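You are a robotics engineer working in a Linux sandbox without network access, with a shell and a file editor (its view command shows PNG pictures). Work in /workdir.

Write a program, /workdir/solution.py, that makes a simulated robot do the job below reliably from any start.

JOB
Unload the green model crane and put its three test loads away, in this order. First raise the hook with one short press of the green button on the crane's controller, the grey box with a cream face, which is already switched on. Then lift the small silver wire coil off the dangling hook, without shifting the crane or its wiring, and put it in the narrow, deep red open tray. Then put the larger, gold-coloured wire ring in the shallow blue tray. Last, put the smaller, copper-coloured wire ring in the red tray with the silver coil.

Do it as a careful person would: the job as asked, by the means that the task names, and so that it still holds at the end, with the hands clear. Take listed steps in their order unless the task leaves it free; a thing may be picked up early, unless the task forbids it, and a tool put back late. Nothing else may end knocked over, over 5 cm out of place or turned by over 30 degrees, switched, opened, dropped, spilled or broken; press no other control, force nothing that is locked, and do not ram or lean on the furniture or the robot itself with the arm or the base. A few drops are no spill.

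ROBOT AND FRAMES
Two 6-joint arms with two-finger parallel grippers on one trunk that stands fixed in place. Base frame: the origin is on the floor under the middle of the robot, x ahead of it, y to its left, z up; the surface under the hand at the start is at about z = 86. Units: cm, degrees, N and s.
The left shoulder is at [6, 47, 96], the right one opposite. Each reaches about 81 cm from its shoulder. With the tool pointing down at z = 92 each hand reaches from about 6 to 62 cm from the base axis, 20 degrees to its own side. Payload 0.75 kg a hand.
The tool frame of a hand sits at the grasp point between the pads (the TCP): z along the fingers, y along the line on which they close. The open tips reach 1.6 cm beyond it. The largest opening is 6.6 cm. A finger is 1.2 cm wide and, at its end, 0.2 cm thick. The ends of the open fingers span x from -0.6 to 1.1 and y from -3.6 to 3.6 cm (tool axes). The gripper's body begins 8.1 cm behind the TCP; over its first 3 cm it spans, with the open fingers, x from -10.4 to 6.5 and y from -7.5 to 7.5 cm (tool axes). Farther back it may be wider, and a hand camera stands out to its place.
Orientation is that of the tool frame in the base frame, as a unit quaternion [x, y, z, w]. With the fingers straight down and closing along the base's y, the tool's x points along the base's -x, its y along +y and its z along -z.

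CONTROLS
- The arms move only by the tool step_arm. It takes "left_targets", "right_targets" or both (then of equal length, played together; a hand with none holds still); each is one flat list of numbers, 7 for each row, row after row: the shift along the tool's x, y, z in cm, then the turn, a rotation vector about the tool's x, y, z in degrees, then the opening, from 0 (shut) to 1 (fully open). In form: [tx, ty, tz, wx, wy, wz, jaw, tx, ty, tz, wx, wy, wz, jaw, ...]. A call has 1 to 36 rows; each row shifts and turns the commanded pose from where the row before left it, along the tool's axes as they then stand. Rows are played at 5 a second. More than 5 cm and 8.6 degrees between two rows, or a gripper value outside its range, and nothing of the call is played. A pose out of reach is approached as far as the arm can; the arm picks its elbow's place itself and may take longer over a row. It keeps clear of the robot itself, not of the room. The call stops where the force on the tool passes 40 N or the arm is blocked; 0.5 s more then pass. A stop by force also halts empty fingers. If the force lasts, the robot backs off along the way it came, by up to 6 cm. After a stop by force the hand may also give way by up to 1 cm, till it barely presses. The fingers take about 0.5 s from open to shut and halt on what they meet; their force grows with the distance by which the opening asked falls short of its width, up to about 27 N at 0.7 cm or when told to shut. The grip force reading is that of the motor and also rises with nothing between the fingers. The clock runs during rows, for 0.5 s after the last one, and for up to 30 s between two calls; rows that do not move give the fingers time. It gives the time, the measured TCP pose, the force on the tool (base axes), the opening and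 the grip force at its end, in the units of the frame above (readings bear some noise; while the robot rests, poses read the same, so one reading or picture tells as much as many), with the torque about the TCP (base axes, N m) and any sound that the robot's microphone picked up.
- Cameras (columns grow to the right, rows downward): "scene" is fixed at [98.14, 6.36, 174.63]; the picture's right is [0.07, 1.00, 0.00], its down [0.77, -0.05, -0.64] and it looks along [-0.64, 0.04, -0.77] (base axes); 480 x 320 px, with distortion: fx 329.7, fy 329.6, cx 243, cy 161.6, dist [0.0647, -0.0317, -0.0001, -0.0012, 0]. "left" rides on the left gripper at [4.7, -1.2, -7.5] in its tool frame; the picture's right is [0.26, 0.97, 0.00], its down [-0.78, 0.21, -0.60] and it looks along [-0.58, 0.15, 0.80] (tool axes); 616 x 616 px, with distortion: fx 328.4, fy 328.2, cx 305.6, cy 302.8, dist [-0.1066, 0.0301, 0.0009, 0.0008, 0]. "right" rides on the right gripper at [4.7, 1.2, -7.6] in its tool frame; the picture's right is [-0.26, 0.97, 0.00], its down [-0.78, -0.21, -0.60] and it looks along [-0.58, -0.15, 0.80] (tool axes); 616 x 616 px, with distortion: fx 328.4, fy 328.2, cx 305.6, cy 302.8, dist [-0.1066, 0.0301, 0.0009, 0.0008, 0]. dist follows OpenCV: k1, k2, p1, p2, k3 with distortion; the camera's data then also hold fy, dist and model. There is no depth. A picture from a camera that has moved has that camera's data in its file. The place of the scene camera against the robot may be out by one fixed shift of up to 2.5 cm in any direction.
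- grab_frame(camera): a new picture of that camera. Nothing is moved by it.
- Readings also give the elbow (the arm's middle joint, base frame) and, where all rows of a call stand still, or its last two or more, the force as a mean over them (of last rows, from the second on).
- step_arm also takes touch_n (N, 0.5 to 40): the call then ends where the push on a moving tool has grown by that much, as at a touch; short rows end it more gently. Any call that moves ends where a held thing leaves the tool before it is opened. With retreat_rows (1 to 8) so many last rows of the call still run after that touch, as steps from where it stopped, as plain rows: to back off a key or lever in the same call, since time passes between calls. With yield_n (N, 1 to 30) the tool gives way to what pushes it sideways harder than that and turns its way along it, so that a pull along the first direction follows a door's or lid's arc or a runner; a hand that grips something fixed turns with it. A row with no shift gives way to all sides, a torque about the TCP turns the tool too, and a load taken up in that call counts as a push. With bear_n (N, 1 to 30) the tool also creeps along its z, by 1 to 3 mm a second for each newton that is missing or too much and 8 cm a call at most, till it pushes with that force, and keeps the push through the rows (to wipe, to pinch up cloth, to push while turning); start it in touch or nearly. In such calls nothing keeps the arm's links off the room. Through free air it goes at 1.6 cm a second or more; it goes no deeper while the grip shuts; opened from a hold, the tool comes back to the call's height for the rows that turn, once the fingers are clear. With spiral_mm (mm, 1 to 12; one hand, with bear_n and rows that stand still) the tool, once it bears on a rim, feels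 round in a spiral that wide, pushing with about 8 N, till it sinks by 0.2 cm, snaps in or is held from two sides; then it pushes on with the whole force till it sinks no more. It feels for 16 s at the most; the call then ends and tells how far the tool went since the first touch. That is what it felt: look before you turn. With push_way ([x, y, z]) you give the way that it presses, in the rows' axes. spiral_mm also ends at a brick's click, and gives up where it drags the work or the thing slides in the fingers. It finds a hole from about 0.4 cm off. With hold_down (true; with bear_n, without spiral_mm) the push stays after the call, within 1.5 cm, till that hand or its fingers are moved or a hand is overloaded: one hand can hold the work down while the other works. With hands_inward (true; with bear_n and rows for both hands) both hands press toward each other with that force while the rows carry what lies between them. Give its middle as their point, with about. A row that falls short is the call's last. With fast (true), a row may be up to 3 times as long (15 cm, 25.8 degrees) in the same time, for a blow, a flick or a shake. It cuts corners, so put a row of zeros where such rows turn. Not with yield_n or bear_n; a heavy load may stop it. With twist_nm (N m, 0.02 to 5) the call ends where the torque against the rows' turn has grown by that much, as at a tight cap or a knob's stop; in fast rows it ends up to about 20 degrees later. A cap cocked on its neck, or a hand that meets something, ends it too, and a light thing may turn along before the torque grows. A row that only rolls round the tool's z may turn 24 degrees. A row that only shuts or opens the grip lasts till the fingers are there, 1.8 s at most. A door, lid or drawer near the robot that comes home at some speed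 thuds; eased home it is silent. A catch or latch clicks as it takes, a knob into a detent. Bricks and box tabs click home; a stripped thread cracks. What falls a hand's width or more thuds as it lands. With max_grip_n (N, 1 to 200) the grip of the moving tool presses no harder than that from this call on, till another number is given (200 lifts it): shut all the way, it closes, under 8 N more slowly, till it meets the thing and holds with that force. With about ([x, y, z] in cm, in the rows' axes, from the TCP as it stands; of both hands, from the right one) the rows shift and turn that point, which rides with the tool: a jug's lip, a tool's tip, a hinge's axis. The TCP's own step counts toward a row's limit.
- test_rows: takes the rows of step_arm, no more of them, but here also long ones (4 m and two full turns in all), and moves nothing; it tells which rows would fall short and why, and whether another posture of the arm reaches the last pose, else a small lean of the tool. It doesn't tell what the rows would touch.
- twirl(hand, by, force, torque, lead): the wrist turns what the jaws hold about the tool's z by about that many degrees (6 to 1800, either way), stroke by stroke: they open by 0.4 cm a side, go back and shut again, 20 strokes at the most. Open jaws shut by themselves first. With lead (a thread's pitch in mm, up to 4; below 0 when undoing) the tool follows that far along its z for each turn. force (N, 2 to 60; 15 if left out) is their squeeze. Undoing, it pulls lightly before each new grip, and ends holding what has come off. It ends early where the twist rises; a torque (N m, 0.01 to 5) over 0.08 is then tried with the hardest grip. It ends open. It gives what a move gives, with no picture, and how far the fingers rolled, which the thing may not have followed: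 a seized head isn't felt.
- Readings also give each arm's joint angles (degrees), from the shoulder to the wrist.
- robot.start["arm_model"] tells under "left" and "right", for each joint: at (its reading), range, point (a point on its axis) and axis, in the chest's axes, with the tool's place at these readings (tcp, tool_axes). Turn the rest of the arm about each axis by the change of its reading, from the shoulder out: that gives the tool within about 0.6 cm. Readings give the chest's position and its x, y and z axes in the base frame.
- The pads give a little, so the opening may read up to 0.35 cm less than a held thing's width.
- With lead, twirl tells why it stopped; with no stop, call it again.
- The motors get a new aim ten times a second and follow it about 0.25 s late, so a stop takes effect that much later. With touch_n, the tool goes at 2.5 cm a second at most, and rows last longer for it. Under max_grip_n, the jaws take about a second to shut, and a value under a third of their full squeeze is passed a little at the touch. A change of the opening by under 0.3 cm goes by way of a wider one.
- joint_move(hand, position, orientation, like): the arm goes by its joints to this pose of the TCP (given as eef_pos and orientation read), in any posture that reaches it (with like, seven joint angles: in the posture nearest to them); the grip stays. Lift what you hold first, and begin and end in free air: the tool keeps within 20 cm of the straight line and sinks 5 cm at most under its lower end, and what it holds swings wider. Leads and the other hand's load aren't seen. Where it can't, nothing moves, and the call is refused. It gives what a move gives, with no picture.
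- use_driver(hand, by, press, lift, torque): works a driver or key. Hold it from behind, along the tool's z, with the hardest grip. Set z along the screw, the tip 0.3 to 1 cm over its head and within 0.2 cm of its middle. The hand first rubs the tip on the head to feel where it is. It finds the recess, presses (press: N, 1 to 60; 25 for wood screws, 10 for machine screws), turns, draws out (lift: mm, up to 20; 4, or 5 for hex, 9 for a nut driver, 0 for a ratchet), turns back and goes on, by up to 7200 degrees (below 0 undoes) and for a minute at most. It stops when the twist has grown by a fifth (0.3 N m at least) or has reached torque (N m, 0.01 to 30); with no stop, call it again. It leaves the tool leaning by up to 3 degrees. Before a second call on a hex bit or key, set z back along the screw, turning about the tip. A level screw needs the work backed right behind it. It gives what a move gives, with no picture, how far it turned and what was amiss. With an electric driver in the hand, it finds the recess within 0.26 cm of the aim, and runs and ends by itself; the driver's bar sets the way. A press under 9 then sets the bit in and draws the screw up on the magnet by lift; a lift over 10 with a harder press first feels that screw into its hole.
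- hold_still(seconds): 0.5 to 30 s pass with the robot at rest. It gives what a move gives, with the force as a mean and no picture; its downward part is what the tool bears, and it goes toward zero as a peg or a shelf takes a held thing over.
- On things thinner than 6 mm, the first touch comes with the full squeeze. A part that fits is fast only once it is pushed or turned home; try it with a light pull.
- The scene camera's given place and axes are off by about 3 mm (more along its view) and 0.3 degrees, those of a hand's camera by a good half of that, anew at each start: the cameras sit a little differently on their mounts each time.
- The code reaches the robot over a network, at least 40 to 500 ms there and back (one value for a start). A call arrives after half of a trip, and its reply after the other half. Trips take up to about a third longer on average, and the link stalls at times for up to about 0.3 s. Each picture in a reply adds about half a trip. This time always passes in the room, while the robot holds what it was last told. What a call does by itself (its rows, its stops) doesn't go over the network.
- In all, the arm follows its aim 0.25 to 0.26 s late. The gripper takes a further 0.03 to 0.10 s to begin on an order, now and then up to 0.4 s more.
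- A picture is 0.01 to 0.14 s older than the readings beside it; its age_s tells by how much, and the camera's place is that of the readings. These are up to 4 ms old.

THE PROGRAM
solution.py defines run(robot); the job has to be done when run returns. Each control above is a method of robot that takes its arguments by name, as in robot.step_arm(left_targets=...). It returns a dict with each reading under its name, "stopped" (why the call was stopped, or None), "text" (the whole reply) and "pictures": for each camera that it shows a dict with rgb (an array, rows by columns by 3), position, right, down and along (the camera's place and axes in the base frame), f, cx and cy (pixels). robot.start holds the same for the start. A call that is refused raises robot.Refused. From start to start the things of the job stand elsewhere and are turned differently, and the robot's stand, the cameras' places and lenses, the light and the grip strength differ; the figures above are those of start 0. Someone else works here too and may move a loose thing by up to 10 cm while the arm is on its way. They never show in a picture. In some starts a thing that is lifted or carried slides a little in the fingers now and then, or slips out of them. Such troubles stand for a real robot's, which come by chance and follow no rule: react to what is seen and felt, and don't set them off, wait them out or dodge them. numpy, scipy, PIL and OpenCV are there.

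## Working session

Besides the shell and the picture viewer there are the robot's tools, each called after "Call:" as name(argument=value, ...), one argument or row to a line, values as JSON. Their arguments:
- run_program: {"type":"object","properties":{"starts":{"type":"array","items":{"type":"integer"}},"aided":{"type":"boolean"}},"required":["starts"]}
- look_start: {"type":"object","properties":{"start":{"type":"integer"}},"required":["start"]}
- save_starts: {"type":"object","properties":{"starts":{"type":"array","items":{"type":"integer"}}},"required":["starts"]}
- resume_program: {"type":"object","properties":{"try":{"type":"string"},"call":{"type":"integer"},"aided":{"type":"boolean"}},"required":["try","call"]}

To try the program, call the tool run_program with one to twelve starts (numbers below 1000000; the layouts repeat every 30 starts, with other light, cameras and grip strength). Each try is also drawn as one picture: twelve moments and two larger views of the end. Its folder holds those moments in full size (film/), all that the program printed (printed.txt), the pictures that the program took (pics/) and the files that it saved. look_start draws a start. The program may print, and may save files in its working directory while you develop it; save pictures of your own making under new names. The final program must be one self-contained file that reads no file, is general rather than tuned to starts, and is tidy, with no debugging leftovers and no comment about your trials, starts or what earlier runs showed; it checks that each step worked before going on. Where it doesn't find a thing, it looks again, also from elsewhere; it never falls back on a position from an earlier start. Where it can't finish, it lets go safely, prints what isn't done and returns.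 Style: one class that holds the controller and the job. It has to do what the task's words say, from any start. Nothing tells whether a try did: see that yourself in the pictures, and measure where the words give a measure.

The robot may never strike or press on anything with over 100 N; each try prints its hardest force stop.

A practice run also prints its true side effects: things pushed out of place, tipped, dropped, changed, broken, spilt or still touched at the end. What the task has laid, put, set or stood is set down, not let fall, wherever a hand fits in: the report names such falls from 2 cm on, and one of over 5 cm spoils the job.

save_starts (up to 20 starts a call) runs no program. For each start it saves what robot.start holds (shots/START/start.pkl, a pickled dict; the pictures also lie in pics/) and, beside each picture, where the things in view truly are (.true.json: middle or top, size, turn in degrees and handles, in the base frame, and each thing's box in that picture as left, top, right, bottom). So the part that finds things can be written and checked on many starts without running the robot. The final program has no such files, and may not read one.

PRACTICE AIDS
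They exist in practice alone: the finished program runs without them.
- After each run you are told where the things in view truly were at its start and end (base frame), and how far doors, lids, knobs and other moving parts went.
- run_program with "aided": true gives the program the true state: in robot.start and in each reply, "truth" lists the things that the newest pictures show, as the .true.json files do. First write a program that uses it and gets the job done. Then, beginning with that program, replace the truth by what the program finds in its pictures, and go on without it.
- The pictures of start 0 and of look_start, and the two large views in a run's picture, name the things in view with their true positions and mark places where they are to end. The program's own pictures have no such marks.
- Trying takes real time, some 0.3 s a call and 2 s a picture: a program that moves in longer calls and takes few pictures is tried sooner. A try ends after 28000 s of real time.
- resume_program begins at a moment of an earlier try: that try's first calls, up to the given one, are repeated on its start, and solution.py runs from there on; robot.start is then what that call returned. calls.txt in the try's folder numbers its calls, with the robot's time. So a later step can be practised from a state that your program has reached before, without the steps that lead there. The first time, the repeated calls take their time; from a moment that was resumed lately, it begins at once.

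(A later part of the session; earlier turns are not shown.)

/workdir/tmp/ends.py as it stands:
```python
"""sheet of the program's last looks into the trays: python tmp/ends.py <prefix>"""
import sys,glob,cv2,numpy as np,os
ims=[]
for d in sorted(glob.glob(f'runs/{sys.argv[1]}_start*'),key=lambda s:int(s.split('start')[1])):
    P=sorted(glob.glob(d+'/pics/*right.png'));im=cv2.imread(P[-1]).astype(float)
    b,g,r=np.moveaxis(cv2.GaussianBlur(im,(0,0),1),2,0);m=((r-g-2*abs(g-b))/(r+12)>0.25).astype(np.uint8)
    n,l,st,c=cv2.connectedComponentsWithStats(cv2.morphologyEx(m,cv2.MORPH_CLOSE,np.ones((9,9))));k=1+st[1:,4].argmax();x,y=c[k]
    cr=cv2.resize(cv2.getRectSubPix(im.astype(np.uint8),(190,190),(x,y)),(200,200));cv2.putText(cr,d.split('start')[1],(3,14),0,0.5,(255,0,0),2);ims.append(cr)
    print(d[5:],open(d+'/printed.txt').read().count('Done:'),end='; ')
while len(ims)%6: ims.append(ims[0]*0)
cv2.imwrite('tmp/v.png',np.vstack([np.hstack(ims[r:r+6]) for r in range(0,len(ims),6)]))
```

View /workdir/tmp/v.png

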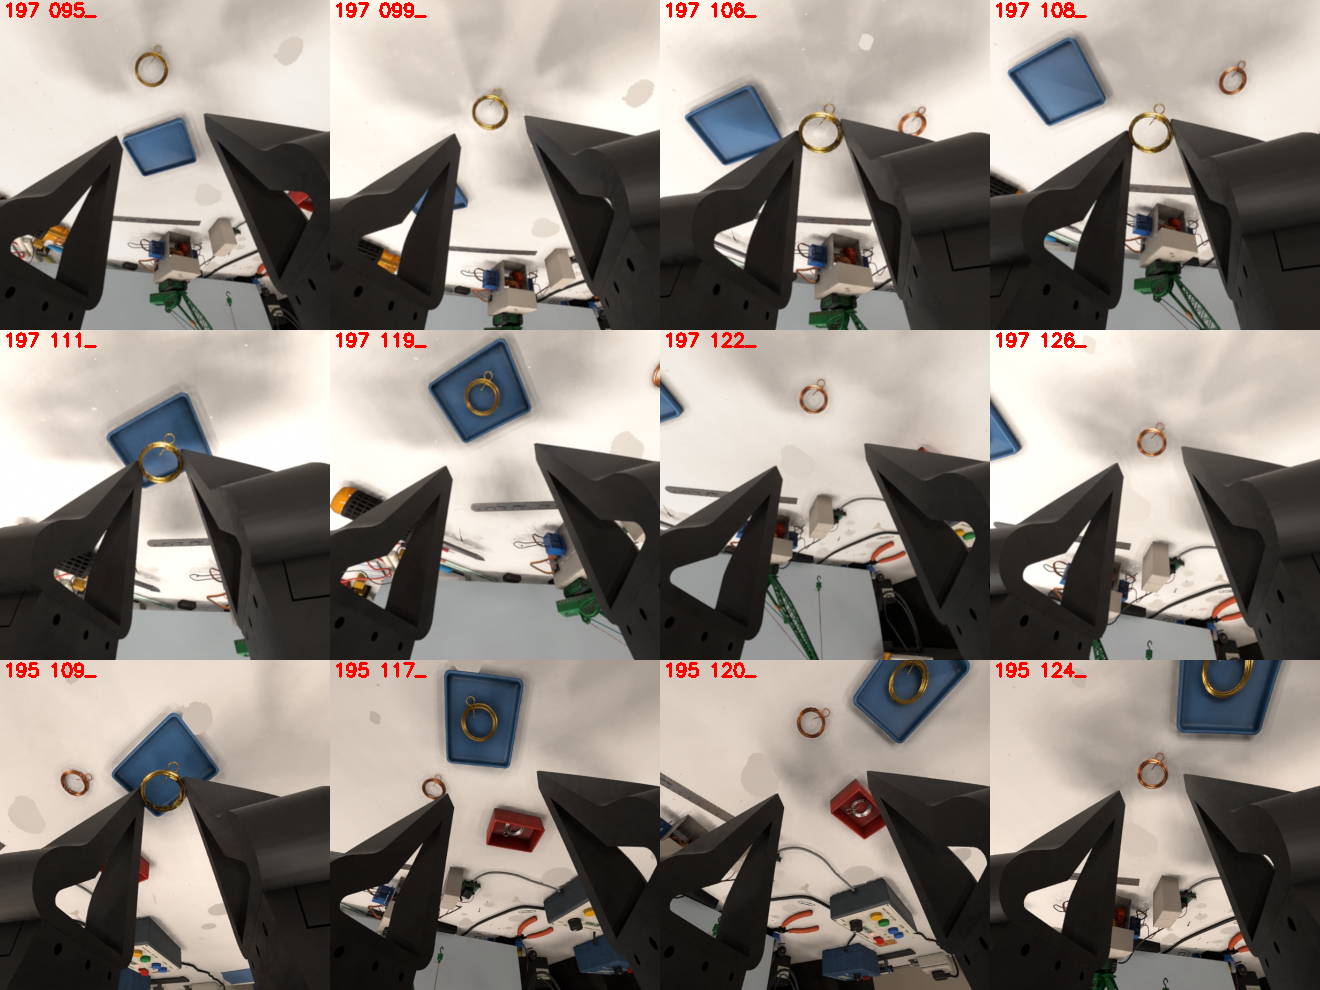

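Call:
run_program(
  starts=[200,201,202,203,204,205,206,207,208,209],
)

```text
start 200: the program ran to its end; ended at 269 s after 117 calls; force stops 0; side effects: none; picture: runs/036_start200/film.png
truly, at the start (base frame, cm): hook up button middle [49.2, 15.0, 90.3], slid to -0.0 (shut 0.0, open 0.3); solder coil middle [57.3, -5.5, 91.7], turned -118.0 degrees; small red tray middle [32.9, 8.4, 87.0], turned -3.0 degrees; brass wire coil middle [37.7, -22.0, 86.2], turned -90.0 degrees; blue load tray middle [27.9, -12.0, 86.4], turned 139.0 degrees; copper wire coil middle [42.7, -12.0, 86.2], turned -90.0 degrees; crane controller plug middle [50.3, 69.0, 90.3], turned -90.0 degrees; blue shop towel middle [32.3, 61.3, 86.1]; crane controller cord middle [46.7, 50.1, 87.0]; steel rule middle [57.3, -16.7, 86.0], turned -77.0 degrees; crane boom middle [62.0, -10.4, 95.2], turned to -0.0 degrees (shut 0.0, open 360.0); connector box middle [55.2, -5.9, 88.0], turned -85.0 degrees; model crane middle [61.4, -12.0, 89.8], turned -90.0 degrees; big flat screwdriver middle [63.0, -29.8, 87.5], turned 63.0 degrees; driver board middle [57.2, -3.1, 87.0], turned -90.0 degrees; servo lead middle [61.4, -5.3, 89.3]
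truly, at the end (base frame, cm): hook up button middle [49.2, 15.0, 90.3], slid to -0.0 (shut 0.0, open 0.3); solder coil middle [33.2, 9.0, 86.6], turned -113.0 degrees; small red tray middle [32.9, 8.5, 87.0], turned -3.0 degrees; brass wire coil middle [27.9, -11.8, 86.6], turned -76.0 degrees; blue load tray middle [27.9, -12.0, 86.4], turned 139.0 degrees; crane controller cord middle [46.7, 50.1, 87.0]; swing left button middle [49.2, 22.4, 90.3], slid to -0.0 (shut 0.0, open 0.3); blue shop towel middle [32.3, 61.3, 86.1]; swing right button middle [49.2, 19.4, 90.3], slid to -0.0 (shut 0.0, open 0.3); crane power switch middle [52.9, 22.1, 90.3], turned to 12.0 degrees (shut -12.0, open 12.0); hoist line middle [57.4, -5.4, 97.9], slid to -1.61 (shut -4.4, open 6.9); steel rule middle [57.3, -16.7, 86.0], turned -77.0 degrees; crane hook middle [57.3, -5.4, 95.3], turned to 2.5 degrees (shut -100.0, open 100.0); practice circuit board middle [56.8, 37.0, 86.5], turned -90.0 degrees; connector box middle [55.2, -5.9, 88.0], turned -85.0 degrees; crane boom middle [62.0, -10.4, 95.2], turned to 0.0 degrees (shut 0.0, open 360.0)
truly, parts that move: hook up button slides from 0 (shut) to 3 (open) mm: -0 at the start, -0 to -0 on the way, -0 at the end; crane boom turns from 0 (shut) to 360 (open) degrees: -0 at the start, -0 to -0 on the way, 0 at the end; swing left button slides from 0 (shut) to 3 (open) mm: -0 at the start, -0 to -0 on the way, -0 at the end; swing right button slides from 0 (shut) to 3 (open) mm: -0 at the start, -0 to -0 on the way, -0 at the end; crane power switch turns from -12 (shut) to 12 (open) degrees: 12 at the start, 12 to 12 on the way, 12 at the end; hook down button slides from 0 (shut) to 3 (open) mm: -0 at the start, -0 to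 -0 on the way, -0 at the end; hoist line slides from -44 (shut) to 69 (open) mm: 0 at the start, -16.1 to 0 on the way, -16.1 at the end; crane hook turns from -100 (shut) to 100 (open) degrees: -0 at the start, -0.1 to 2.5 on the way, 2.5 at the end
Done: raise the hook
Done: put the silver load in the red tray
Done: put the gold load in the blue tray
Done: put the copper load in the red tray

start 201: the program ran to its end; ended at 236 s after 114 calls; force stops 0; side effects: none; picture: runs/036_start201/film.png
truly, at the start (base frame, cm): hook up button middle [54.2, 15.0, 90.3], slid to -0.0 (shut 0.0, open 0.3); solder coil middle [62.3, -5.5, 91.7], turned -118.0 degrees; small red tray middle [48.3, -4.8, 87.0], turned 127.0 degrees; brass wire coil middle [42.7, -22.0, 86.2], turned -90.0 degrees; blue load tray middle [32.7, -5.4, 86.4], turned 15.0 degrees; copper wire coil middle [47.7, -12.0, 86.2], turned -90.0 degrees; blue shop towel middle [37.3, 61.3, 86.1]; crane controller plug middle [55.3, 69.0, 90.3], turned -90.0 degrees; crane controller cord middle [51.7, 50.1, 87.0]; steel rule middle [62.3, -16.7, 86.0], turned -77.0 degrees; crane boom middle [67.0, -10.4, 95.2], turned to -0.0 degrees (shut 0.0, open 360.0); connector box middle [60.2, -5.9, 88.0], turned -85.0 degrees; big flat screwdriver middle [68.0, -29.8, 87.5], turned 63.0 degrees; cell tester middle [56.5, -49.5, 87.1], turned -90.0 degrees; model crane middle [66.4, -12.0, 89.8], turned -90.0 degrees; driver board middle [62.2, -3.1, 87.0], turned -90.0 degrees
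truly, at the end (base frame, cm): hook up button middle [54.2, 15.0, 90.3], slid to -0.0 (shut 0.0, open 0.3); solder coil middle [47.8, -5.2, 86.6], turned -96.0 degrees; small red tray middle [48.3, -4.8, 87.0], turned 127.0 degrees; brass wire coil middle [32.5, -5.6, 86.6], turned -48.0 degrees; blue load tray middle [32.7, -5.4, 86.4], turned 15.0 degrees; blue shop towel middle [37.3, 61.3, 86.1]; crane controller cord middle [51.7, 50.1, 87.0]; swing left button middle [54.2, 22.4, 90.3], slid to -0.0 (shut 0.0, open 0.3); swing right button middle [54.2, 19.4, 90.3], slid to -0.0 (shut 0.0, open 0.3); crane power switch middle [57.9, 22.1, 90.3], turned to 12.0 degrees (shut -12.0, open 12.0); steel rule middle [62.3, -16.7, 86.0], turned -77.0 degrees; hoist line middle [62.3, -5.5, 97.9], slid to -1.63 (shut -4.4, open 6.9); practice circuit board middle [61.8, 37.0, 86.5], turned -90.0 degrees; crane controller middle [55.8, 17.2, 88.0], turned -90.0 degrees; crane hook middle [62.4, -5.5, 95.4], turned to -5.6 degrees (shut -100.0, open 100.0); connector box middle [60.2, -5.9, 88.0], turned -85.0 degrees
truly, parts that move: hook up button slides from 0 (shut) to 3 (open) mm: -0 at the start, -0 to -0 on the way, -0 at the end; crane boom turns from 0 (shut) to 360 (open) degrees: -0 at the start, -0 to -0 on the way, 0 at the end; swing left button slides from 0 (shut) to 3 (open) mm: -0 at the start, -0 to -0 on the way, -0 at the end; swing right button slides from 0 (shut) to 3 (open) mm: -0 at the start, -0 to -0 on the way, -0 at the end; crane power switch turns from -12 (shut) to 12 (open) degrees: 12 at the start, 12 to 12 on the way, 12 at the end; hook down button slides from 0 (shut) to 3 (open) mm: -0 at the start, -0 to -0 on the way, -0 at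 the end; speed dial turns from -60 (shut) to 60 (open) degrees: -0 at the start, -0 to -0 on the way, -0 at the end; crane hook turns from -100 (shut) to 100 (open) degrees: -0 at the start, -5.7 to -0 on the way, -5.6 at the end
Done: raise the hook
Done: put the silver load in the red tray
Done: put the gold load in the blue tray
Done: put the copper load in the red tray

start 202: the program ran to its end; ended at 251 s after 117 calls; force stops 0; side effects: none; picture: runs/036_start202/film.png
truly, at the start (base frame, cm): hook up button middle [54.2, 15.0, 90.3], slid to -0.0 (shut 0.0, open 0.3); solder coil middle [62.3, -5.5, 91.7], turned -118.0 degrees; small red tray middle [32.4, -1.5, 87.0], turned 159.0 degrees; brass wire coil middle [42.7, -22.0, 86.2], turned -90.0 degrees; blue load tray middle [31.4, -19.3, 86.4], turned -77.0 degrees; copper wire coil middle [47.7, -12.0, 86.2], turned -90.0 degrees; blue shop towel middle [37.3, 61.3, 86.1]; crane controller plug middle [55.3, 69.0, 90.3], turned -90.0 degrees; crane controller cord middle [51.7, 50.1, 87.0]; soldering iron rest middle [67.1, 54.0, 88.3], turned -90.0 degrees; soldering iron middle [67.6, 54.0, 89.7], turned 180.0 degrees; solder reel middle [73.0, 66.0, 87.4], turned -90.0 degrees; crane hook middle [62.3, -5.5, 93.7], turned to -0.0 degrees (shut -100.0, open 100.0); connector box middle [60.2, -5.9, 88.0], turned -85.0 degrees; practice circuit board middle [61.8, 37.0, 86.5], turned -90.0 degrees; steel rule middle [62.3, -16.7, 86.0], turned -77.0 degrees
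truly, at the end (base frame, cm): hook up button middle [54.2, 15.0, 90.3], slid to -0.0 (shut 0.0, open 0.3); solder coil middle [32.3, -1.7, 86.6], turned -167.0 degrees; small red tray middle [32.4, -1.5, 87.0], turned 159.0 degrees; brass wire coil middle [31.3, -19.2, 86.6], turned -113.0 degrees; blue load tray middle [31.4, -19.3, 86.4], turned -77.0 degrees; copper wire coil middle [32.4, -1.3, 86.9], turned -154.0 degrees; crane controller cord middle [51.7, 50.1, 87.0]; blue shop towel middle [37.3, 61.3, 86.1]; swing left button middle [54.2, 22.4, 90.3], slid to -0.0 (shut 0.0, open 0.3); swing right button middle [54.2, 19.4, 90.3], slid to -0.0 (shut 0.0, open 0.3); crane power switch middle [57.9, 22.1, 90.3], turned to 12.0 degrees (shut -12.0, open 12.0); crane controller middle [55.8, 17.2, 88.0], turned -90.0 degrees; steel rule middle [62.3, -16.7, 86.0], turned -77.0 degrees; hoist line middle [62.4, -5.5, 97.9], slid to -1.62 (shut -4.4, open 6.9); crane hook middle [62.4, -5.5, 95.3], turned to 6.0 degrees (shut -100.0, open 100.0); hook down button middle [54.2, 12.0, 90.3], slid to -0.0 (shut 0.0, open 0.3)
truly, parts that move: hook up button slides from 0 (shut) to 3 (open) mm: -0 at the start, -0 to -0 on the way, -0 at the end; crane hook turns from -100 (shut) to 100 (open) degrees: -0 at the start, -0 to 6 on the way, 6 at the end; swing left button slides from 0 (shut) to 3 (open) mm: -0 at the start, -0 to -0 on the way, -0 at the end; swing right button slides from 0 (shut) to 3 (open) mm: -0 at the start, -0 to -0 on the way, -0 at the end; crane power switch turns from -12 (shut) to 12 (open) degrees: 12 at the start, 12 to 12 on the way, 12 at the end; hook down button slides from 0 (shut) to 3 (open) mm: -0 at the start, -0 to -0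 on the way, -0 at the end; speed dial turns from -60 (shut) to 60 (open) degrees: -0 at the start, -0 to -0 on the way, -0 at the end; crane boom turns from 0 (shut) to 360 (open) degrees: -0 at the start, -0 to -0 on the way, -0 at the end
Done: raise the hook
Done: put the silver load in the red tray
Done: put the gold load in the blue tray
Done: put the copper load in the red tray

start 203: the program ran to its end; ended at 155 s after 75 calls; force stops 0; side effects: none; picture: runs/036_start203/film.png
truly, at the start (base frame, cm): hook up button middle [49.2, 15.0, 90.3], slid to -0.0 (shut 0.0, open 0.3); solder coil middle [57.3, -5.5, 91.7], turned -118.0 degrees; small red tray middle [32.0, -2.9, 87.0], turned -1.0 degrees; brass wire coil middle [37.7, -22.0, 86.2], turned -90.0 degrees; blue load tray middle [44.2, -6.4, 86.4], turned -31.0 degrees; copper wire coil middle [42.7, -12.0, 86.2], turned -90.0 degrees; crane controller plug middle [50.3, 69.0, 90.3], turned -90.0 degrees; blue shop towel middle [32.3, 61.3, 86.1]; crane controller cord middle [46.7, 50.1, 87.0]; steel rule middle [57.3, -16.7, 86.0], turned -77.0 degrees; crane boom middle [62.0, -10.4, 95.2], turned to -0.0 degrees (shut 0.0, open 360.0); connector box middle [55.2, -5.9, 88.0], turned -85.0 degrees; model crane middle [61.4, -12.0, 89.8], turned -90.0 degrees; big flat screwdriver middle [63.0, -29.8, 87.5], turned 63.0 degrees; slewing gear middle [61.2, -10.1, 88.1], turned to -0.0 degrees (shut 0.0, open 360.0); driver board middle [57.2, -3.1, 87.0], turned -90.0 degrees
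truly, at the end (base frame, cm): hook up button middle [49.2, 15.0, 90.3], slid to -0.0 (shut 0.0, open 0.3); solder coil middle [57.3, -5.5, 91.7], turned -118.0 degrees; small red tray middle [32.0, -2.9, 87.0], turned -1.0 degrees; brass wire coil middle [37.7, -22.0, 86.2], turned -90.0 degrees; blue load tray middle [44.2, -6.4, 86.4], turned -31.0 degrees; copper wire coil middle [42.7, -12.0, 86.2], turned -90.0 degrees; crane controller cord middle [46.7, 50.1, 87.0]; swing left button middle [49.2, 22.4, 90.3], slid to -0.0 (shut 0.0, open 0.3); swing right button middle [49.2, 19.4, 90.3], slid to -0.0 (shut 0.0, open 0.3); crane power switch middle [52.9, 22.1, 90.3], turned to 12.0 degrees (shut -12.0, open 12.0); steel rule middle [57.3, -16.7, 86.0], turned -77.0 degrees; connector box middle [55.2, -5.9, 88.0], turned -85.0 degrees; practice circuit board middle [56.8, 37.0, 86.5], turned -90.0 degrees; crane boom middle [62.0, -10.4, 95.2], turned to -0.0 degrees (shut 0.0, open 360.0); crane controller middle [50.8, 17.2, 88.0], turned -90.0 degrees; model crane middle [61.4, -12.0, 89.8], turned -90.0 degrees
truly, parts that move: hook up button slides from 0 (shut) to 3 (open) mm: -0 at the start, -0 to -0 on the way, -0 at the end; crane boom turns from 0 (shut) to 360 (open) degrees: -0 at the start, -0 to -0 on the way, -0 at the end; slewing gear turns from 0 (shut) to 360 (open) degrees: -0 at the start, -0 to -0 on the way, -0 at the end; swing left button slides from 0 (shut) to 3 (open) mm: -0 at the start, -0 to -0 on the way, -0 at the end; swing right button slides from 0 (shut) to 3 (open) mm: -0 at the start, -0 to -0 on the way, -0 at the end; crane power switch turns from -12 (shut) to 12 (open) degrees: 12 at the start, 12 to 12 on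 the way, 12 at the end; hook down button slides from 0 (shut) to 3 (open) mm: -0 at the start, -0 to -0 on the way, -0 at the end; hoist line slides from -44 (shut) to 69 (open) mm: 0 at the start, 0 to 0 on the way, 0 at the end
Stopping: the green button is nowhere to be seen. Not done: raise the hook; put the silver load in the red tray; put the gold load in the blue tray; put the copper load in the red tray

start 204: the program ran to its end; ended at 287 s after 126 calls; force stops 0; side effects: none; picture: runs/036_start204/film.png
truly, at the start (base frame, cm): hook up button middle [49.2, 20.0, 90.3], slid to -0.0 (shut 0.0, open 0.3); solder coil middle [57.3, -0.5, 91.7], turned -118.0 degrees; small red tray middle [31.6, 14.1, 87.0], turned 134.0 degrees; brass wire coil middle [37.7, -17.0, 86.2], turned -90.0 degrees; blue load tray middle [35.9, -12.8, 86.4], turned -175.0 degrees; copper wire coil middle [42.7, -7.0, 86.2], turned -90.0 degrees; blue shop towel middle [32.3, 66.3, 86.1]; crane controller plug middle [50.3, 74.0, 90.3], turned -90.0 degrees; crane controller cord middle [46.7, 55.1, 87.0]; soldering iron rest middle [62.1, 59.0, 88.3], turned -90.0 degrees; hoist line middle [57.3, -0.5, 96.3], slid to 0.0 (shut -4.4, open 6.9); soldering iron middle [62.6, 59.0, 89.7], turned 180.0 degrees; crane hook middle [57.3, -0.5, 93.7], turned to -0.0 degrees (shut -100.0, open 100.0); solder reel middle [68.0, 71.0, 87.4], turned -90.0 degrees; connector box middle [55.2, -0.9, 88.0], turned -85.0 degrees; crane boom middle [62.0, -5.4, 95.2], turned to -0.0 degrees (shut 0.0, open 360.0)
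truly, at the end (base frame, cm): hook up button middle [49.2, 20.0, 90.3], slid to -0.0 (shut 0.0, open 0.3); solder coil middle [32.0, 14.2, 86.6], turned -157.0 degrees; small red tray middle [31.6, 14.1, 87.0], turned 134.0 degrees; brass wire coil middle [33.9, -4.2, 86.6], turned -118.0 degrees; blue load tray middle [33.6, -4.2, 86.4], turned 180.0 degrees; swing left button middle [49.2, 27.4, 90.3], slid to -0.0 (shut 0.0, open 0.3); swing right button middle [49.2, 24.4, 90.3], slid to -0.0 (shut 0.0, open 0.3); crane power switch middle [52.9, 27.1, 90.3], turned to 12.0 degrees (shut -12.0, open 12.0); crane controller cord middle [46.7, 55.1, 87.0]; crane controller middle [50.8, 22.2, 88.0], turned -90.0 degrees; hook down button middle [49.2, 17.0, 90.3], slid to -0.0 (shut 0.0, open 0.3); practice circuit board middle [56.8, 42.0, 86.5], turned -90.0 degrees; speed dial middle [52.7, 17.5, 90.7], turned to -0.0 degrees (shut -60.0, open 60.0); cell tester middle [51.5, -44.5, 87.1], turned -90.0 degrees; blue shop towel middle [32.3, 66.3, 86.1]; steel rule middle [57.3, -11.7, 86.0], turned -77.0 degrees
truly, parts that move: hook up button slides from 0 (shut) to 3 (open) mm: -0 at the start, -0 to -0 on the way, -0 at the end; hoist line slides from -44 (shut) to 69 (open) mm: 0 at the start, -16.4 to 0 on the way, -16.4 at the end; crane hook turns from -100 (shut) to 100 (open) degrees: -0 at the start, -0.4 to 6.3 on the way, 6.3 at the end; crane boom turns from 0 (shut) to 360 (open) degrees: -0 at the start, -0 to -0 on the way, 0 at the end; swing left button slides from 0 (shut) to 3 (open) mm: -0 at the start, -0 to -0 on the way, -0 at the end; swing right button slides from 0 (shut) to 3 (open) mm: -0 at the start, -0 to -0 on the way, -0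 at the end; crane power switch turns from -12 (shut) to 12 (open) degrees: 12 at the start, 12 to 12 on the way, 12 at the end; hook down button slides from 0 (shut) to 3 (open) mm: -0 at the start, -0 to -0 on the way, -0 at the end
Done: raise the hook
Done: put the silver load in the red tray
Done: put the gold load in the blue tray
Done: put the copper load in the red tray

start 205: the program ran to its end; ended at 253 s after 115 calls; force stops 0; side effects: none; picture: runs/036_start205/film.png
truly, at the start (base frame, cm): hook up button middle [54.2, 15.0, 90.3], slid to -0.0 (shut 0.0, open 0.3); solder coil middle [62.3, -5.5, 91.7], turned -118.0 degrees; small red tray middle [36.6, 0.0, 87.0], turned -110.0 degrees; brass wire coil middle [42.7, -22.0, 86.2], turned -90.0 degrees; blue load tray middle [33.5, -22.2, 86.4], turned -33.0 degrees; copper wire coil middle [47.7, -12.0, 86.2], turned -90.0 degrees; blue shop towel middle [37.3, 61.3, 86.1]; crane controller plug middle [55.3, 69.0, 90.3], turned -90.0 degrees; crane controller cord middle [51.7, 50.1, 87.0]; hoist line middle [62.3, -5.5, 96.3], slid to 0.0 (shut -4.4, open 6.9); crane hook middle [62.3, -5.5, 93.7], turned to -0.0 degrees (shut -100.0, open 100.0); connector box middle [60.2, -5.9, 88.0], turned -85.0 degrees; steel rule middle [62.3, -16.7, 86.0], turned -77.0 degrees; control cable middle [56.7, 2.3, 86.3]; crane boom middle [67.0, -10.4, 95.2], turned to -0.0 degrees (shut 0.0, open 360.0); soldering iron rest middle [67.1, 54.0, 88.3], turned -90.0 degrees
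truly, at the end (base frame, cm): hook up button middle [54.2, 15.0, 90.3], slid to -0.0 (shut 0.0, open 0.3); solder coil middle [37.1, 0.0, 86.6], turned -80.0 degrees; small red tray middle [36.6, 0.0, 87.0], turned -110.0 degrees; brass wire coil middle [33.1, -22.3, 86.6], turned -81.0 degrees; blue load tray middle [33.5, -22.2, 86.4], turned -33.0 degrees; copper wire coil middle [36.2, 0.2, 86.8], turned -73.0 degrees; crane controller cord middle [51.7, 50.1, 87.0]; swing left button middle [54.2, 22.4, 90.3], slid to -0.0 (shut 0.0, open 0.3); swing right button middle [54.2, 19.4, 90.3], slid to -0.0 (shut 0.0, open 0.3); crane power switch middle [57.9, 22.1, 90.3], turned to 12.0 degrees (shut -12.0, open 12.0); practice circuit board middle [61.8, 37.0, 86.5], turned -90.0 degrees; crane controller middle [55.8, 17.2, 88.0], turned -90.0 degrees; steel rule middle [62.3, -16.7, 86.0], turned -77.0 degrees; hoist line middle [62.4, -5.5, 97.9], slid to -1.59 (shut -4.4, open 6.9); crane hook middle [62.4, -5.4, 95.3], turned to 4.0 degrees (shut -100.0, open 100.0); connector box middle [60.2, -5.9, 88.0], turned -85.0 degrees
truly, parts that move: hook up button slides from 0 (shut) to 3 (open) mm: -0 at the start, -0 to -0 on the way, -0 at the end; hoist line slides from -44 (shut) to 69 (open) mm: 0 at the start, -15.9 to 0 on the way, -15.9 at the end; crane hook turns from -100 (shut) to 100 (open) degrees: -0 at the start, -2.4 to 4 on the way, 4 at the end; crane boom turns from 0 (shut) to 360 (open) degrees: -0 at the start, -0 to -0 on the way, 0 at the end; swing left button slides from 0 (shut) to 3 (open) mm: -0 at the start, -0 to -0 on the way, -0 at the end; swing right button slides from 0 (shut) to 3 (open) mm: -0 at the start, -0 to -0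 on the way, -0 at the end; crane power switch turns from -12 (shut) to 12 (open) degrees: 12 at the start, 12 to 12 on the way, 12 at the end; hook down button slides from 0 (shut) to 3 (open) mm: -0 at the start, -0 to -0 on the way, -0 at the end
Done: raise the hook
Done: put the silver load in the red tray
Done: put the gold load in the blue tray
Done: put the copper load in the red tray

start 206: the program ran to its end; ended at 245 s after 115 calls; force stops 0; side effects: none; picture: runs/036_start206/film.png
truly, at the start (base frame, cm): hook up button middle [54.2, 15.0, 90.3], slid to -0.0 (shut 0.0, open 0.3); solder coil middle [62.3, -5.5, 91.7], turned -118.0 degrees; small red tray middle [40.9, 1.7, 87.0], turned -137.0 degrees; brass wire coil middle [42.7, -22.0, 86.2], turned -90.0 degrees; blue load tray middle [32.1, -14.2, 86.4], turned 23.0 degrees; copper wire coil middle [47.7, -12.0, 86.2], turned -90.0 degrees; blue shop towel middle [37.3, 61.3, 86.1]; crane controller plug middle [55.3, 69.0, 90.3], turned -90.0 degrees; crane controller cord middle [51.7, 50.1, 87.0]; steel rule middle [62.3, -16.7, 86.0], turned -77.0 degrees; crane boom middle [67.0, -10.4, 95.2], turned to -0.0 degrees (shut 0.0, open 360.0); connector box middle [60.2, -5.9, 88.0], turned -85.0 degrees; big flat screwdriver middle [68.0, -29.8, 87.5], turned 63.0 degrees; cell tester middle [56.5, -49.5, 87.1], turned -90.0 degrees; model crane middle [66.4, -12.0, 89.8], turned -90.0 degrees; soldering iron rest middle [67.1, 54.0, 88.3], turned -90.0 degrees
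truly, at the end (base frame, cm): hook up button middle [54.2, 15.0, 90.3], slid to -0.0 (shut 0.0, open 0.3); solder coil middle [41.0, 1.5, 86.6], turned -85.0 degrees; small red tray middle [40.9, 1.7, 87.0], turned -137.0 degrees; brass wire coil middle [31.9, -14.5, 86.6], turned -35.0 degrees; blue load tray middle [32.1, -14.2, 86.4], turned 24.0 degrees; crane controller cord middle [51.7, 50.1, 87.0]; blue shop towel middle [37.3, 61.3, 86.1]; swing left button middle [54.2, 22.4, 90.3], slid to -0.0 (shut 0.0, open 0.3); swing right button middle [54.2, 19.4, 90.3], slid to -0.0 (shut 0.0, open 0.3); crane power switch middle [57.9, 22.1, 90.3], turned to 12.0 degrees (shut -12.0, open 12.0); practice circuit board middle [61.8, 37.0, 86.5], turned -90.0 degrees; steel rule middle [62.3, -16.7, 86.0], turned -77.0 degrees; crane controller middle [55.8, 17.2, 88.0], turned -90.0 degrees; hoist line middle [62.3, -5.4, 97.9], slid to -1.6 (shut -4.4, open 6.9); crane hook middle [62.3, -5.4, 95.3], turned to 1.2 degrees (shut -100.0, open 100.0); connector box middle [60.2, -5.9, 88.0], turned -85.0 degrees
truly, parts that move: hook up button slides from 0 (shut) to 3 (open) mm: -0 at the start, -0 to -0 on the way, -0 at the end; crane boom turns from 0 (shut) to 360 (open) degrees: -0 at the start, -0 to -0 on the way, -0 at the end; swing left button slides from 0 (shut) to 3 (open) mm: -0 at the start, -0 to -0 on the way, -0 at the end; swing right button slides from 0 (shut) to 3 (open) mm: -0 at the start, -0 to -0 on the way, -0 at the end; crane power switch turns from -12 (shut) to 12 (open) degrees: 12 at the start, 12 to 12 on the way, 12 at the end; hook down button slides from 0 (shut) to 3 (open) mm: -0 at the start, -0 to -0 on the way, -0 at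 the end; speed dial turns from -60 (shut) to 60 (open) degrees: -0 at the start, -0 to -0 on the way, -0 at the end; hoist line slides from -44 (shut) to 69 (open) mm: 0 at the start, -16 to 0 on the way, -16 at the end
Done: raise the hook
Done: put the silver load in the red tray
Done: put the gold load in the blue tray
Done: put the copper load in the red tray

start 207: the program ran to its end; ended at 258 s after 118 calls; force stops 0; side effects: none; picture: runs/036_start207/film.png
truly, at the start (base frame, cm): hook up button middle [59.2, 10.0, 90.3], slid to -0.0 (shut 0.0, open 0.3); solder coil middle [67.3, -10.5, 91.7], turned -118.0 degrees; small red tray middle [43.9, -0.3, 87.0], turned -173.0 degrees; brass wire coil middle [47.7, -27.0, 86.2], turned -90.0 degrees; blue load tray middle [42.5, -19.1, 86.4], turned -115.0 degrees; copper wire coil middle [52.7, -17.0, 86.2], turned -90.0 degrees; blue shop towel middle [42.3, 56.3, 86.1]; crane controller plug middle [60.3, 64.0, 90.3], turned -90.0 degrees; crane controller cord middle [56.7, 45.1, 87.0]; hoist line middle [67.3, -10.5, 96.3], slid to 0.0 (shut -4.4, open 6.9); crane hook middle [67.3, -10.5, 93.7], turned to -0.0 degrees (shut -100.0, open 100.0); connector box middle [65.2, -10.9, 88.0], turned -85.0 degrees; steel rule middle [67.3, -21.7, 86.0], turned -77.0 degrees; control cable middle [61.7, -2.7, 86.3]; crane boom middle [72.0, -15.4, 95.2], turned to -0.0 degrees (shut 0.0, open 360.0); driver board middle [67.2, -8.1, 87.0], turned -90.0 degrees
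truly, at the end (base frame, cm): hook up button middle [59.2, 10.0, 90.3], slid to -0.0 (shut 0.0, open 0.3); solder coil middle [44.0, -0.5, 86.6], turned -120.0 degrees; small red tray middle [43.9, -0.3, 87.0], turned -173.0 degrees; brass wire coil middle [42.5, -19.0, 86.6], turned -152.0 degrees; blue load tray middle [42.5, -19.1, 86.4], turned -115.0 degrees; copper wire coil middle [44.0, 0.2, 86.8], turned -122.0 degrees; blue shop towel middle [42.3, 56.3, 86.1]; crane controller cord middle [56.7, 45.1, 87.0]; swing left button middle [59.2, 17.4, 90.3], slid to -0.0 (shut 0.0, open 0.3); hoist line middle [67.4, -10.5, 97.9], slid to -1.63 (shut -4.4, open 6.9); crane hook middle [67.4, -10.5, 95.3], turned to 2.1 degrees (shut -100.0, open 100.0); connector box middle [65.2, -10.9, 88.0], turned -85.0 degrees; swing right button middle [59.2, 14.4, 90.3], slid to -0.0 (shut 0.0, open 0.3); steel rule middle [67.3, -21.7, 86.0], turned -77.0 degrees; control cable middle [61.7, -2.7, 86.3]; crane power switch middle [62.9, 17.1, 90.3], turned to 12.0 degrees (shut -12.0, open 12.0)
truly, parts that move: hook up button slides from 0 (shut) to 3 (open) mm: -0 at the start, -0 to -0 on the way, -0 at the end; hoist line slides from -44 (shut) to 69 (open) mm: 0 at the start, -16.3 to 0 on the way, -16.3 at the end; crane hook turns from -100 (shut) to 100 (open) degrees: -0 at the start, -0 to 2.1 on the way, 2.1 at the end; crane boom turns from 0 (shut) to 360 (open) degrees: -0 at the start, -0 to -0 on the way, -0 at the end; swing left button slides from 0 (shut) to 3 (open) mm: -0 at the start, -0 to -0 on the way, -0 at the end; swing right button slides from 0 (shut) to 3 (open) mm: -0 at the start, -0 to -0 on the way, -0 at the end; crane power switch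 turns from -12 (shut) to 12 (open) degrees: 12 at the start, 12 to 12 on the way, 12 at the end; hook down button slides from 0 (shut) to 3 (open) mm: -0 at the start, -0 to -0 on the way, -0 at the end
Done: raise the hook
Done: put the silver load in the red tray
Done: put the gold load in the blue tray
Done: put the copper load in the red tray

start 208: the program ran to its end; ended at 227 s after 117 calls; force stops 0; side effects: none; picture: runs/036_start208/film.png
truly, at the start (base frame, cm): hook up button middle [49.2, 15.0, 90.3], slid to -0.0 (shut 0.0, open 0.3); solder coil middle [57.3, -5.5, 91.7], turned -118.0 degrees; small red tray middle [30.4, 5.9, 87.0], turned -141.0 degrees; brass wire coil middle [37.7, -22.0, 86.2], turned -90.0 degrees; blue load tray middle [45.2, -4.6, 86.4], turned 150.0 degrees; copper wire coil middle [42.7, -12.0, 86.2], turned -90.0 degrees; crane controller plug middle [50.3, 69.0, 90.3], turned -90.0 degrees; blue shop towel middle [32.3, 61.3, 86.1]; crane controller cord middle [46.7, 50.1, 87.0]; hoist line middle [57.3, -5.5, 96.3], slid to 0.0 (shut -4.4, open 6.9); crane hook middle [57.3, -5.5, 93.7], turned to -0.0 degrees (shut -100.0, open 100.0); connector box middle [55.2, -5.9, 88.0], turned -85.0 degrees; crane boom middle [62.0, -10.4, 95.2], turned to -0.0 degrees (shut 0.0, open 360.0); steel rule middle [57.3, -16.7, 86.0], turned -77.0 degrees; control cable middle [51.7, 2.3, 86.3]; model crane middle [61.4, -12.0, 89.8], turned -90.0 degrees
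truly, at the end (base frame, cm): hook up button middle [49.2, 15.0, 90.3], slid to -0.0 (shut 0.0, open 0.3); solder coil middle [30.6, 5.9, 86.6], turned -82.0 degrees; small red tray middle [30.4, 5.9, 87.0], turned -141.0 degrees; brass wire coil middle [45.0, -4.7, 86.6], turned -81.0 degrees; blue load tray middle [45.2, -4.6, 86.4], turned 150.0 degrees; crane controller cord middle [46.7, 50.1, 87.0]; swing left button middle [49.2, 22.4, 90.3], slid to -0.0 (shut 0.0, open 0.3); swing right button middle [49.2, 19.4, 90.3], slid to -0.0 (shut 0.0, open 0.3); crane power switch middle [52.9, 22.1, 90.3], turned to 12.0 degrees (shut -12.0, open 12.0); steel rule middle [57.3, -16.7, 86.0], turned -77.0 degrees; hoist line middle [57.3, -5.4, 97.9], slid to -1.62 (shut -4.4, open 6.9); crane hook middle [57.3, -5.4, 95.3], turned to 1.7 degrees (shut -100.0, open 100.0); connector box middle [55.2, -5.9, 88.0], turned -85.0 degrees; crane controller middle [50.8, 17.2, 88.0], turned -90.0 degrees; crane boom middle [62.0, -10.4, 95.2], turned to -0.0 degrees (shut 0.0, open 360.0); hook down button middle [49.2, 12.0, 90.3], slid to -0.0 (shut 0.0, open 0.3)
truly, parts that move: hook up button slides from 0 (shut) to 3 (open) mm: -0 at the start, -0 to -0 on the way, -0 at the end; hoist line slides from -44 (shut) to 69 (open) mm: 0 at the start, -16.2 to 0 on the way, -16.2 at the end; crane hook turns from -100 (shut) to 100 (open) degrees: -0 at the start, -0 to 3.8 on the way, 1.7 at the end; crane boom turns from 0 (shut) to 360 (open) degrees: -0 at the start, -0 to -0 on the way, -0 at the end; swing left button slides from 0 (shut) to 3 (open) mm: -0 at the start, -0 to -0 on the way, -0 at the end; swing right button slides from 0 (shut) to 3 (open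) mm: -0 at the start, -0 to -0 on the way, -0 at the end; crane power switch turns from -12 (shut) to 12 (open) degrees: 12 at the start, 12 to 12 on the way, 12 at the end; hook down button slides from 0 (shut) to 3 (open) mm: -0 at the start, -0 to -0 on the way, -0 at the end
Done: raise the hook
Done: put the silver load in the red tray
Done: put the gold load in the blue tray
Done: put the copper load in the red tray

start 209: the program ran to its end; ended at 249 s after 114 calls; force stops 0; side effects: none; picture: runs/036_start209/film.png
truly, at the start (base frame, cm): hook up button middle [54.2, 15.0, 90.3], slid to -0.0 (shut 0.0, open 0.3); solder coil middle [62.3, -5.5, 91.7], turned -118.0 degrees; small red tray middle [52.4, -8.0, 87.0], turned 125.0 degrees; brass wire coil middle [42.7, -22.0, 86.2], turned -90.0 degrees; blue load tray middle [37.3, -13.3, 86.4], turned 83.0 degrees; copper wire coil middle [47.7, -12.0, 86.2], turned -90.0 degrees; blue shop towel middle [37.3, 61.3, 86.1]; crane controller plug middle [55.3, 69.0, 90.3], turned -90.0 degrees; crane controller cord middle [51.7, 50.1, 87.0]; steel rule middle [62.3, -16.7, 86.0], turned -77.0 degrees; connector box middle [60.2, -5.9, 88.0], turned -85.0 degrees; crane boom middle [67.0, -10.4, 95.2], turned to -0.0 degrees (shut 0.0, open 360.0); model crane middle [66.4, -12.0, 89.8], turned -90.0 degrees; big flat screwdriver middle [68.0, -29.8, 87.5], turned 63.0 degrees; soldering iron rest middle [67.1, 54.0, 88.3], turned -90.0 degrees; slewing gear middle [66.2, -10.0, 88.1], turned to -0.0 degrees (shut 0.0, open 360.0)
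truly, at the end (base frame, cm): hook up button middle [54.2, 15.0, 90.3], slid to -0.0 (shut 0.0, open 0.3); solder coil middle [51.9, -8.5, 86.6], turned -98.0 degrees; small red tray middle [52.4, -8.0, 87.0], turned 125.0 degrees; brass wire coil middle [37.3, -13.1, 86.6], turned -131.0 degrees; blue load tray middle [37.3, -13.3, 86.4], turned 83.0 degrees; crane controller cord middle [51.7, 50.1, 87.0]; swing left button middle [54.2, 22.4, 90.3], slid to -0.0 (shut 0.0, open 0.3); swing right button middle [54.2, 19.4, 90.3], slid to -0.0 (shut 0.0, open 0.3); crane power switch middle [57.9, 22.1, 90.3], turned to 12.0 degrees (shut -12.0, open 12.0); crane controller middle [55.8, 17.2, 88.0], turned -90.0 degrees; steel rule middle [62.3, -16.7, 86.0], turned -77.0 degrees; hoist line middle [62.3, -5.4, 97.9], slid to -1.6 (shut -4.4, open 6.9); crane hook middle [62.3, -5.5, 95.3], turned to -6.2 degrees (shut -100.0, open 100.0); connector box middle [60.2, -5.9, 88.0], turned -85.0 degrees; hook down button middle [54.2, 12.0, 90.3], slid to -0.0 (shut 0.0, open 0.3); cell tester middle [56.5, -49.5, 87.1], turned -90.0 degrees
truly, parts that move: hook up button slides from 0 (shut) to 3 (open) mm: -0 at the start, -0 to -0 on the way, -0 at the end; crane boom turns from 0 (shut) to 360 (open) degrees: -0 at the start, -0 to -0 on the way, -0 at the end; slewing gear turns from 0 (shut) to 360 (open) degrees: -0 at the start, -0 to -0 on the way, -0 at the end; swing left button slides from 0 (shut) to 3 (open) mm: -0 at the start, -0 to -0 on the way, -0 at the end; swing right button slides from 0 (shut) to 3 (open) mm: -0 at the start, -0 to -0 on the way, -0 at the end; crane power switch turns from -12 (shut) to 12 (open) degrees: 12 at the start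, 12 to 12 on the way, 12 at the end; hook down button slides from 0 (shut) to 3 (open) mm: -0 at the start, -0 to -0 on the way, -0 at the end; speed dial turns from -60 (shut) to 60 (open) degrees: -0 at the start, -0 to -0 on the way, 0 at the end
Done: raise the hook
Done: put the silver load in the red tray
Done: put the gold load in the blue tray
Done: put the copper load in the red tray
```

```bash
cd /workdir; python tmp/ends.py 036
```

```text
036_start200 4; 036_start201 4; 036_start202 4; 036_start203 0; 036_start204 4; 036_start205 4; 036_start206 4; 036_start207 4; 036_start208 4; 036_start209 4; 
```

View /workdir/tmp/v.png

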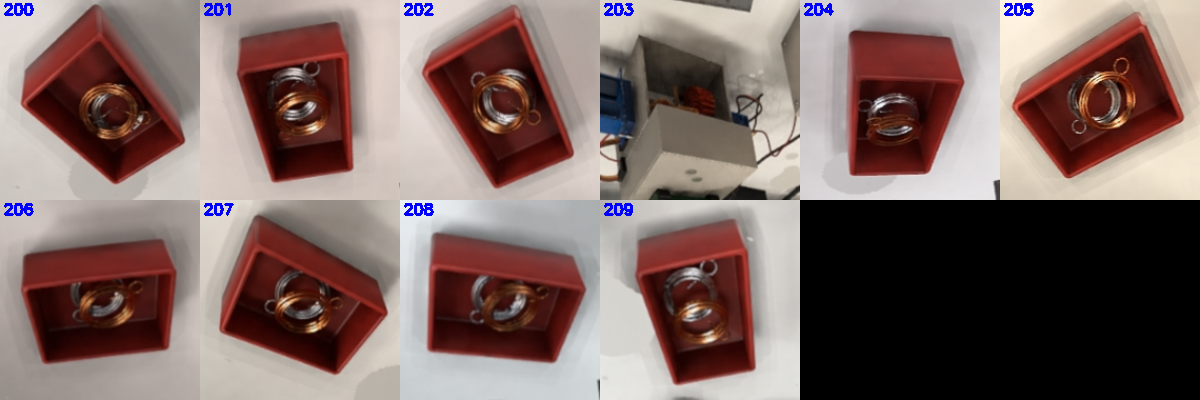

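```bash
cd /workdir; grep -n "def spot_button" -B2 -A62 src/p3_find.py; cat dev/off.py; ls runs/036_start203/pics/*.png | wc -l
cat > tmp/two.py <<'E'
import glob,cv2,numpy as np
P=sorted(glob.glob('runs/036_start203/pics/*left.png'))[:16]
ims=[]
for p in P:
    im=cv2.resize(cv2.imread(p),(330,330));cv2.putText(im,p.split('start')[1].replace('/pics/',' ')[:8],(3,16),0,0.6,(0,0,255),2);ims.append(im)
while len(ims)%4: ims.append(ims[0]*0)
cv2.imwrite('tmp/v.png',np.vstack([np.hstack(ims[r:r+4]) for r in range(0,len(ims),4)]))
E
python tmp/two.py
```

```text
167-        return np.median(np.vstack(colours), axis=0)
168-
169:    def spot_button(self, views):
170-        """The middle of the top of the green button that stands on a cream face, or None."""
171-        for place in self.green_knobs(views, BUTTON_RADIUS):
172-            r, g, b = self.colour_around(views, place - UP * BUTTON_HEIGHT / 2, 1.4)
173-            if place[2] > BENCH + 2 and g > 0.5 and r > max(g - 0.04, b + 0.02):
174-                return place + UP * BUTTON_HEIGHT / 2
175-        return None
176-
177-    def spot_block(self, views):
178-        """The middle of the green hook block, which hangs in free air, or None."""
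179-        for place in self.green_knobs(views, BLOCK_RADIUS):
180-            if place[2] > BENCH + 4 and np.linalg.norm(place - views[-1].camera[0]) < 70:
181-                return place
182-        return None
183-
184-    def track_block(self, view, rest):
185-        """Where one view sees the hook block, on the upright plane through its resting place."""
186-        origin, places = view.camera[0], []
187-        toward = level(heading_of(rest - origin))
188-        for ray, angle in self.green_blobs(view):
189-            distance = (rest - origin) @ toward / max(ray @ toward, 1e-3)
190-            offset = origin + distance * ray - rest
191-            if (abs(angle * distance / BLOCK_RADIUS - 1) < 0.4 and np.linalg.norm(offset[:2]) < 2.5
192-                    and -1.5 < offset[2] < 4.5):
193-                places.append((np.linalg.norm(offset * [1, 1, 0.3]), rest + offset))
194-        return min(places, key=lambda item: item[0], default=(0, None))[1]
195-
196-    def coil_heading(self, views, block):
197-        """The heading toward which the hook opens, square to the coil; None if no coil hangs there."""
198-        inks = [np.minimum(self.tint(view, "dark"), 0.75) for view in views]
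199-
200-        def ink(points):
201-            """The darkness that nearly all views agree on, which clutter behind can't fake."""
202-            values = [np.where(self.seen(view, points), self.sample(image, self.pixels(view, points)), 1)
203-                      for view, image in zip(views, inks)]
204-            return np.sort(values, axis=0)[:2].mean(0)
205-        headings = np.arange(0, 180, 3)
206-        across, up = (level(np.arange(0, 360, 10)) * (LOADS["silver"] - 0.15)).T[:2, :, None]
207-        ring = block + across * level(headings + 90)[:, None] + (up - COIL_BELOW_BLOCK) * UP
208-        fit = np.minimum(ink(ring), 0.4).mean(1)
209-        if fit.max() - np.median(fit) < 0.11:
210-            return None
211-        weights = np.maximum(fit - 0.85 * fit.max() - 0.15 * fit.min(), 0)
212-        heading = heading_of(weights @ level(2 * headings)) / 2
213-        shank = [ink(block + HOOK_SHANK[:, :1] * level(heading + turn) + HOOK_SHANK[:, 1:] * UP).mean()
214-                 for turn in (0, 180)]
215-        return wrap(heading + 180 * np.argmax(shank))
216-
import sys,pickle,time,glob,json
exec(''.join(open(p).read() for p in sorted(glob.glob('src/p*.py'))))
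np.set_printoptions(suppress=True,linewidth=170,precision=2)
def truth(st):
    T={}
    for f in glob.glob(f'shots/{st%30}/pics/*.true.json'):
        for t in json.load(open(f))['things']: T[t['name']]=t
    return T
class Fake:
    def grab_frame(s,camera): return s.cur['reply']
def replay(run,upto=None,cal=(5,10),cb=None):
    L=pickle.load(open(f'runs/{run}/log.pkl','rb'));f=Fake();f.start=pickle.load(open(f'runs/{run}/start.pkl','rb'))
    J=CraneJob(f);J.all=[]
    for i,l in enumerate(L[:upto]):
        if l['cam']=='scene': continue
        f.cur=l;J.now=l['last'];arm=getattr(J,l['cam'])
        for a in (J.left,J.right): a.opening=J.width(a)
        J.held=l.get('held');J.things=l.get('things',J.things)
        v=J.look(arm);v.held=J.held;v.things=J.things;v.truth={t['name']:t for t in l['reply'].get('truth',[])};v.tag=l['tag'];J.all.append(v)
        if i in cal: J.calibrate_mount(arm)
        if cb: cb(J,i,v)
    return J
def crop(J,v,P,half,size=300,marks=None):
    d=P-v.camera[0];dist=np.linalg.norm(d);d/=dist
    r=np.cross(d,UP);r/=np.linalg.norm(r);u=np.cross(r,d)
    g=np.linspace(-half,half,size)
    pts=P+g[None,:,None]*r-g[:,None,None]*u
    px=J.pixels(v,pts).astype(np.float32)
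    im=cv2.remap(v.colour,px[...,0],px[...,1],cv2.INTER_CUBIC)
    im=np.clip(im*220,0,255).astype(np.uint8)[:,:,::-1].copy()
    cv2.putText(im,f'{v.number} {getattr(v,"tag","")} d{dist:.0f} h{heading_of(d):.0f} p{np.degrees(np.arcsin(-d[2])):.0f}',(3,14),0,0.45,(0,0,255),1)
    for m in ([] if marks is None else marks):
        e=m-v.camera[0];e=e/(e@d)*dist
        cv2.circle(im,(int(size/2+e@r/half*size/2),int(size/2-e@u/half*size/2)),1,(0,255,255),-1)
    return im
def sheet(ims,cols=4,name='tmp/v.png'):
    ims=list(ims)
    while len(ims)%cols: ims.append(ims[0]*0)
    cv2.imwrite(name,np.vstack([np.hstack(ims[r:r+cols]) for r in range(0,len(ims),cols)]))
35
```

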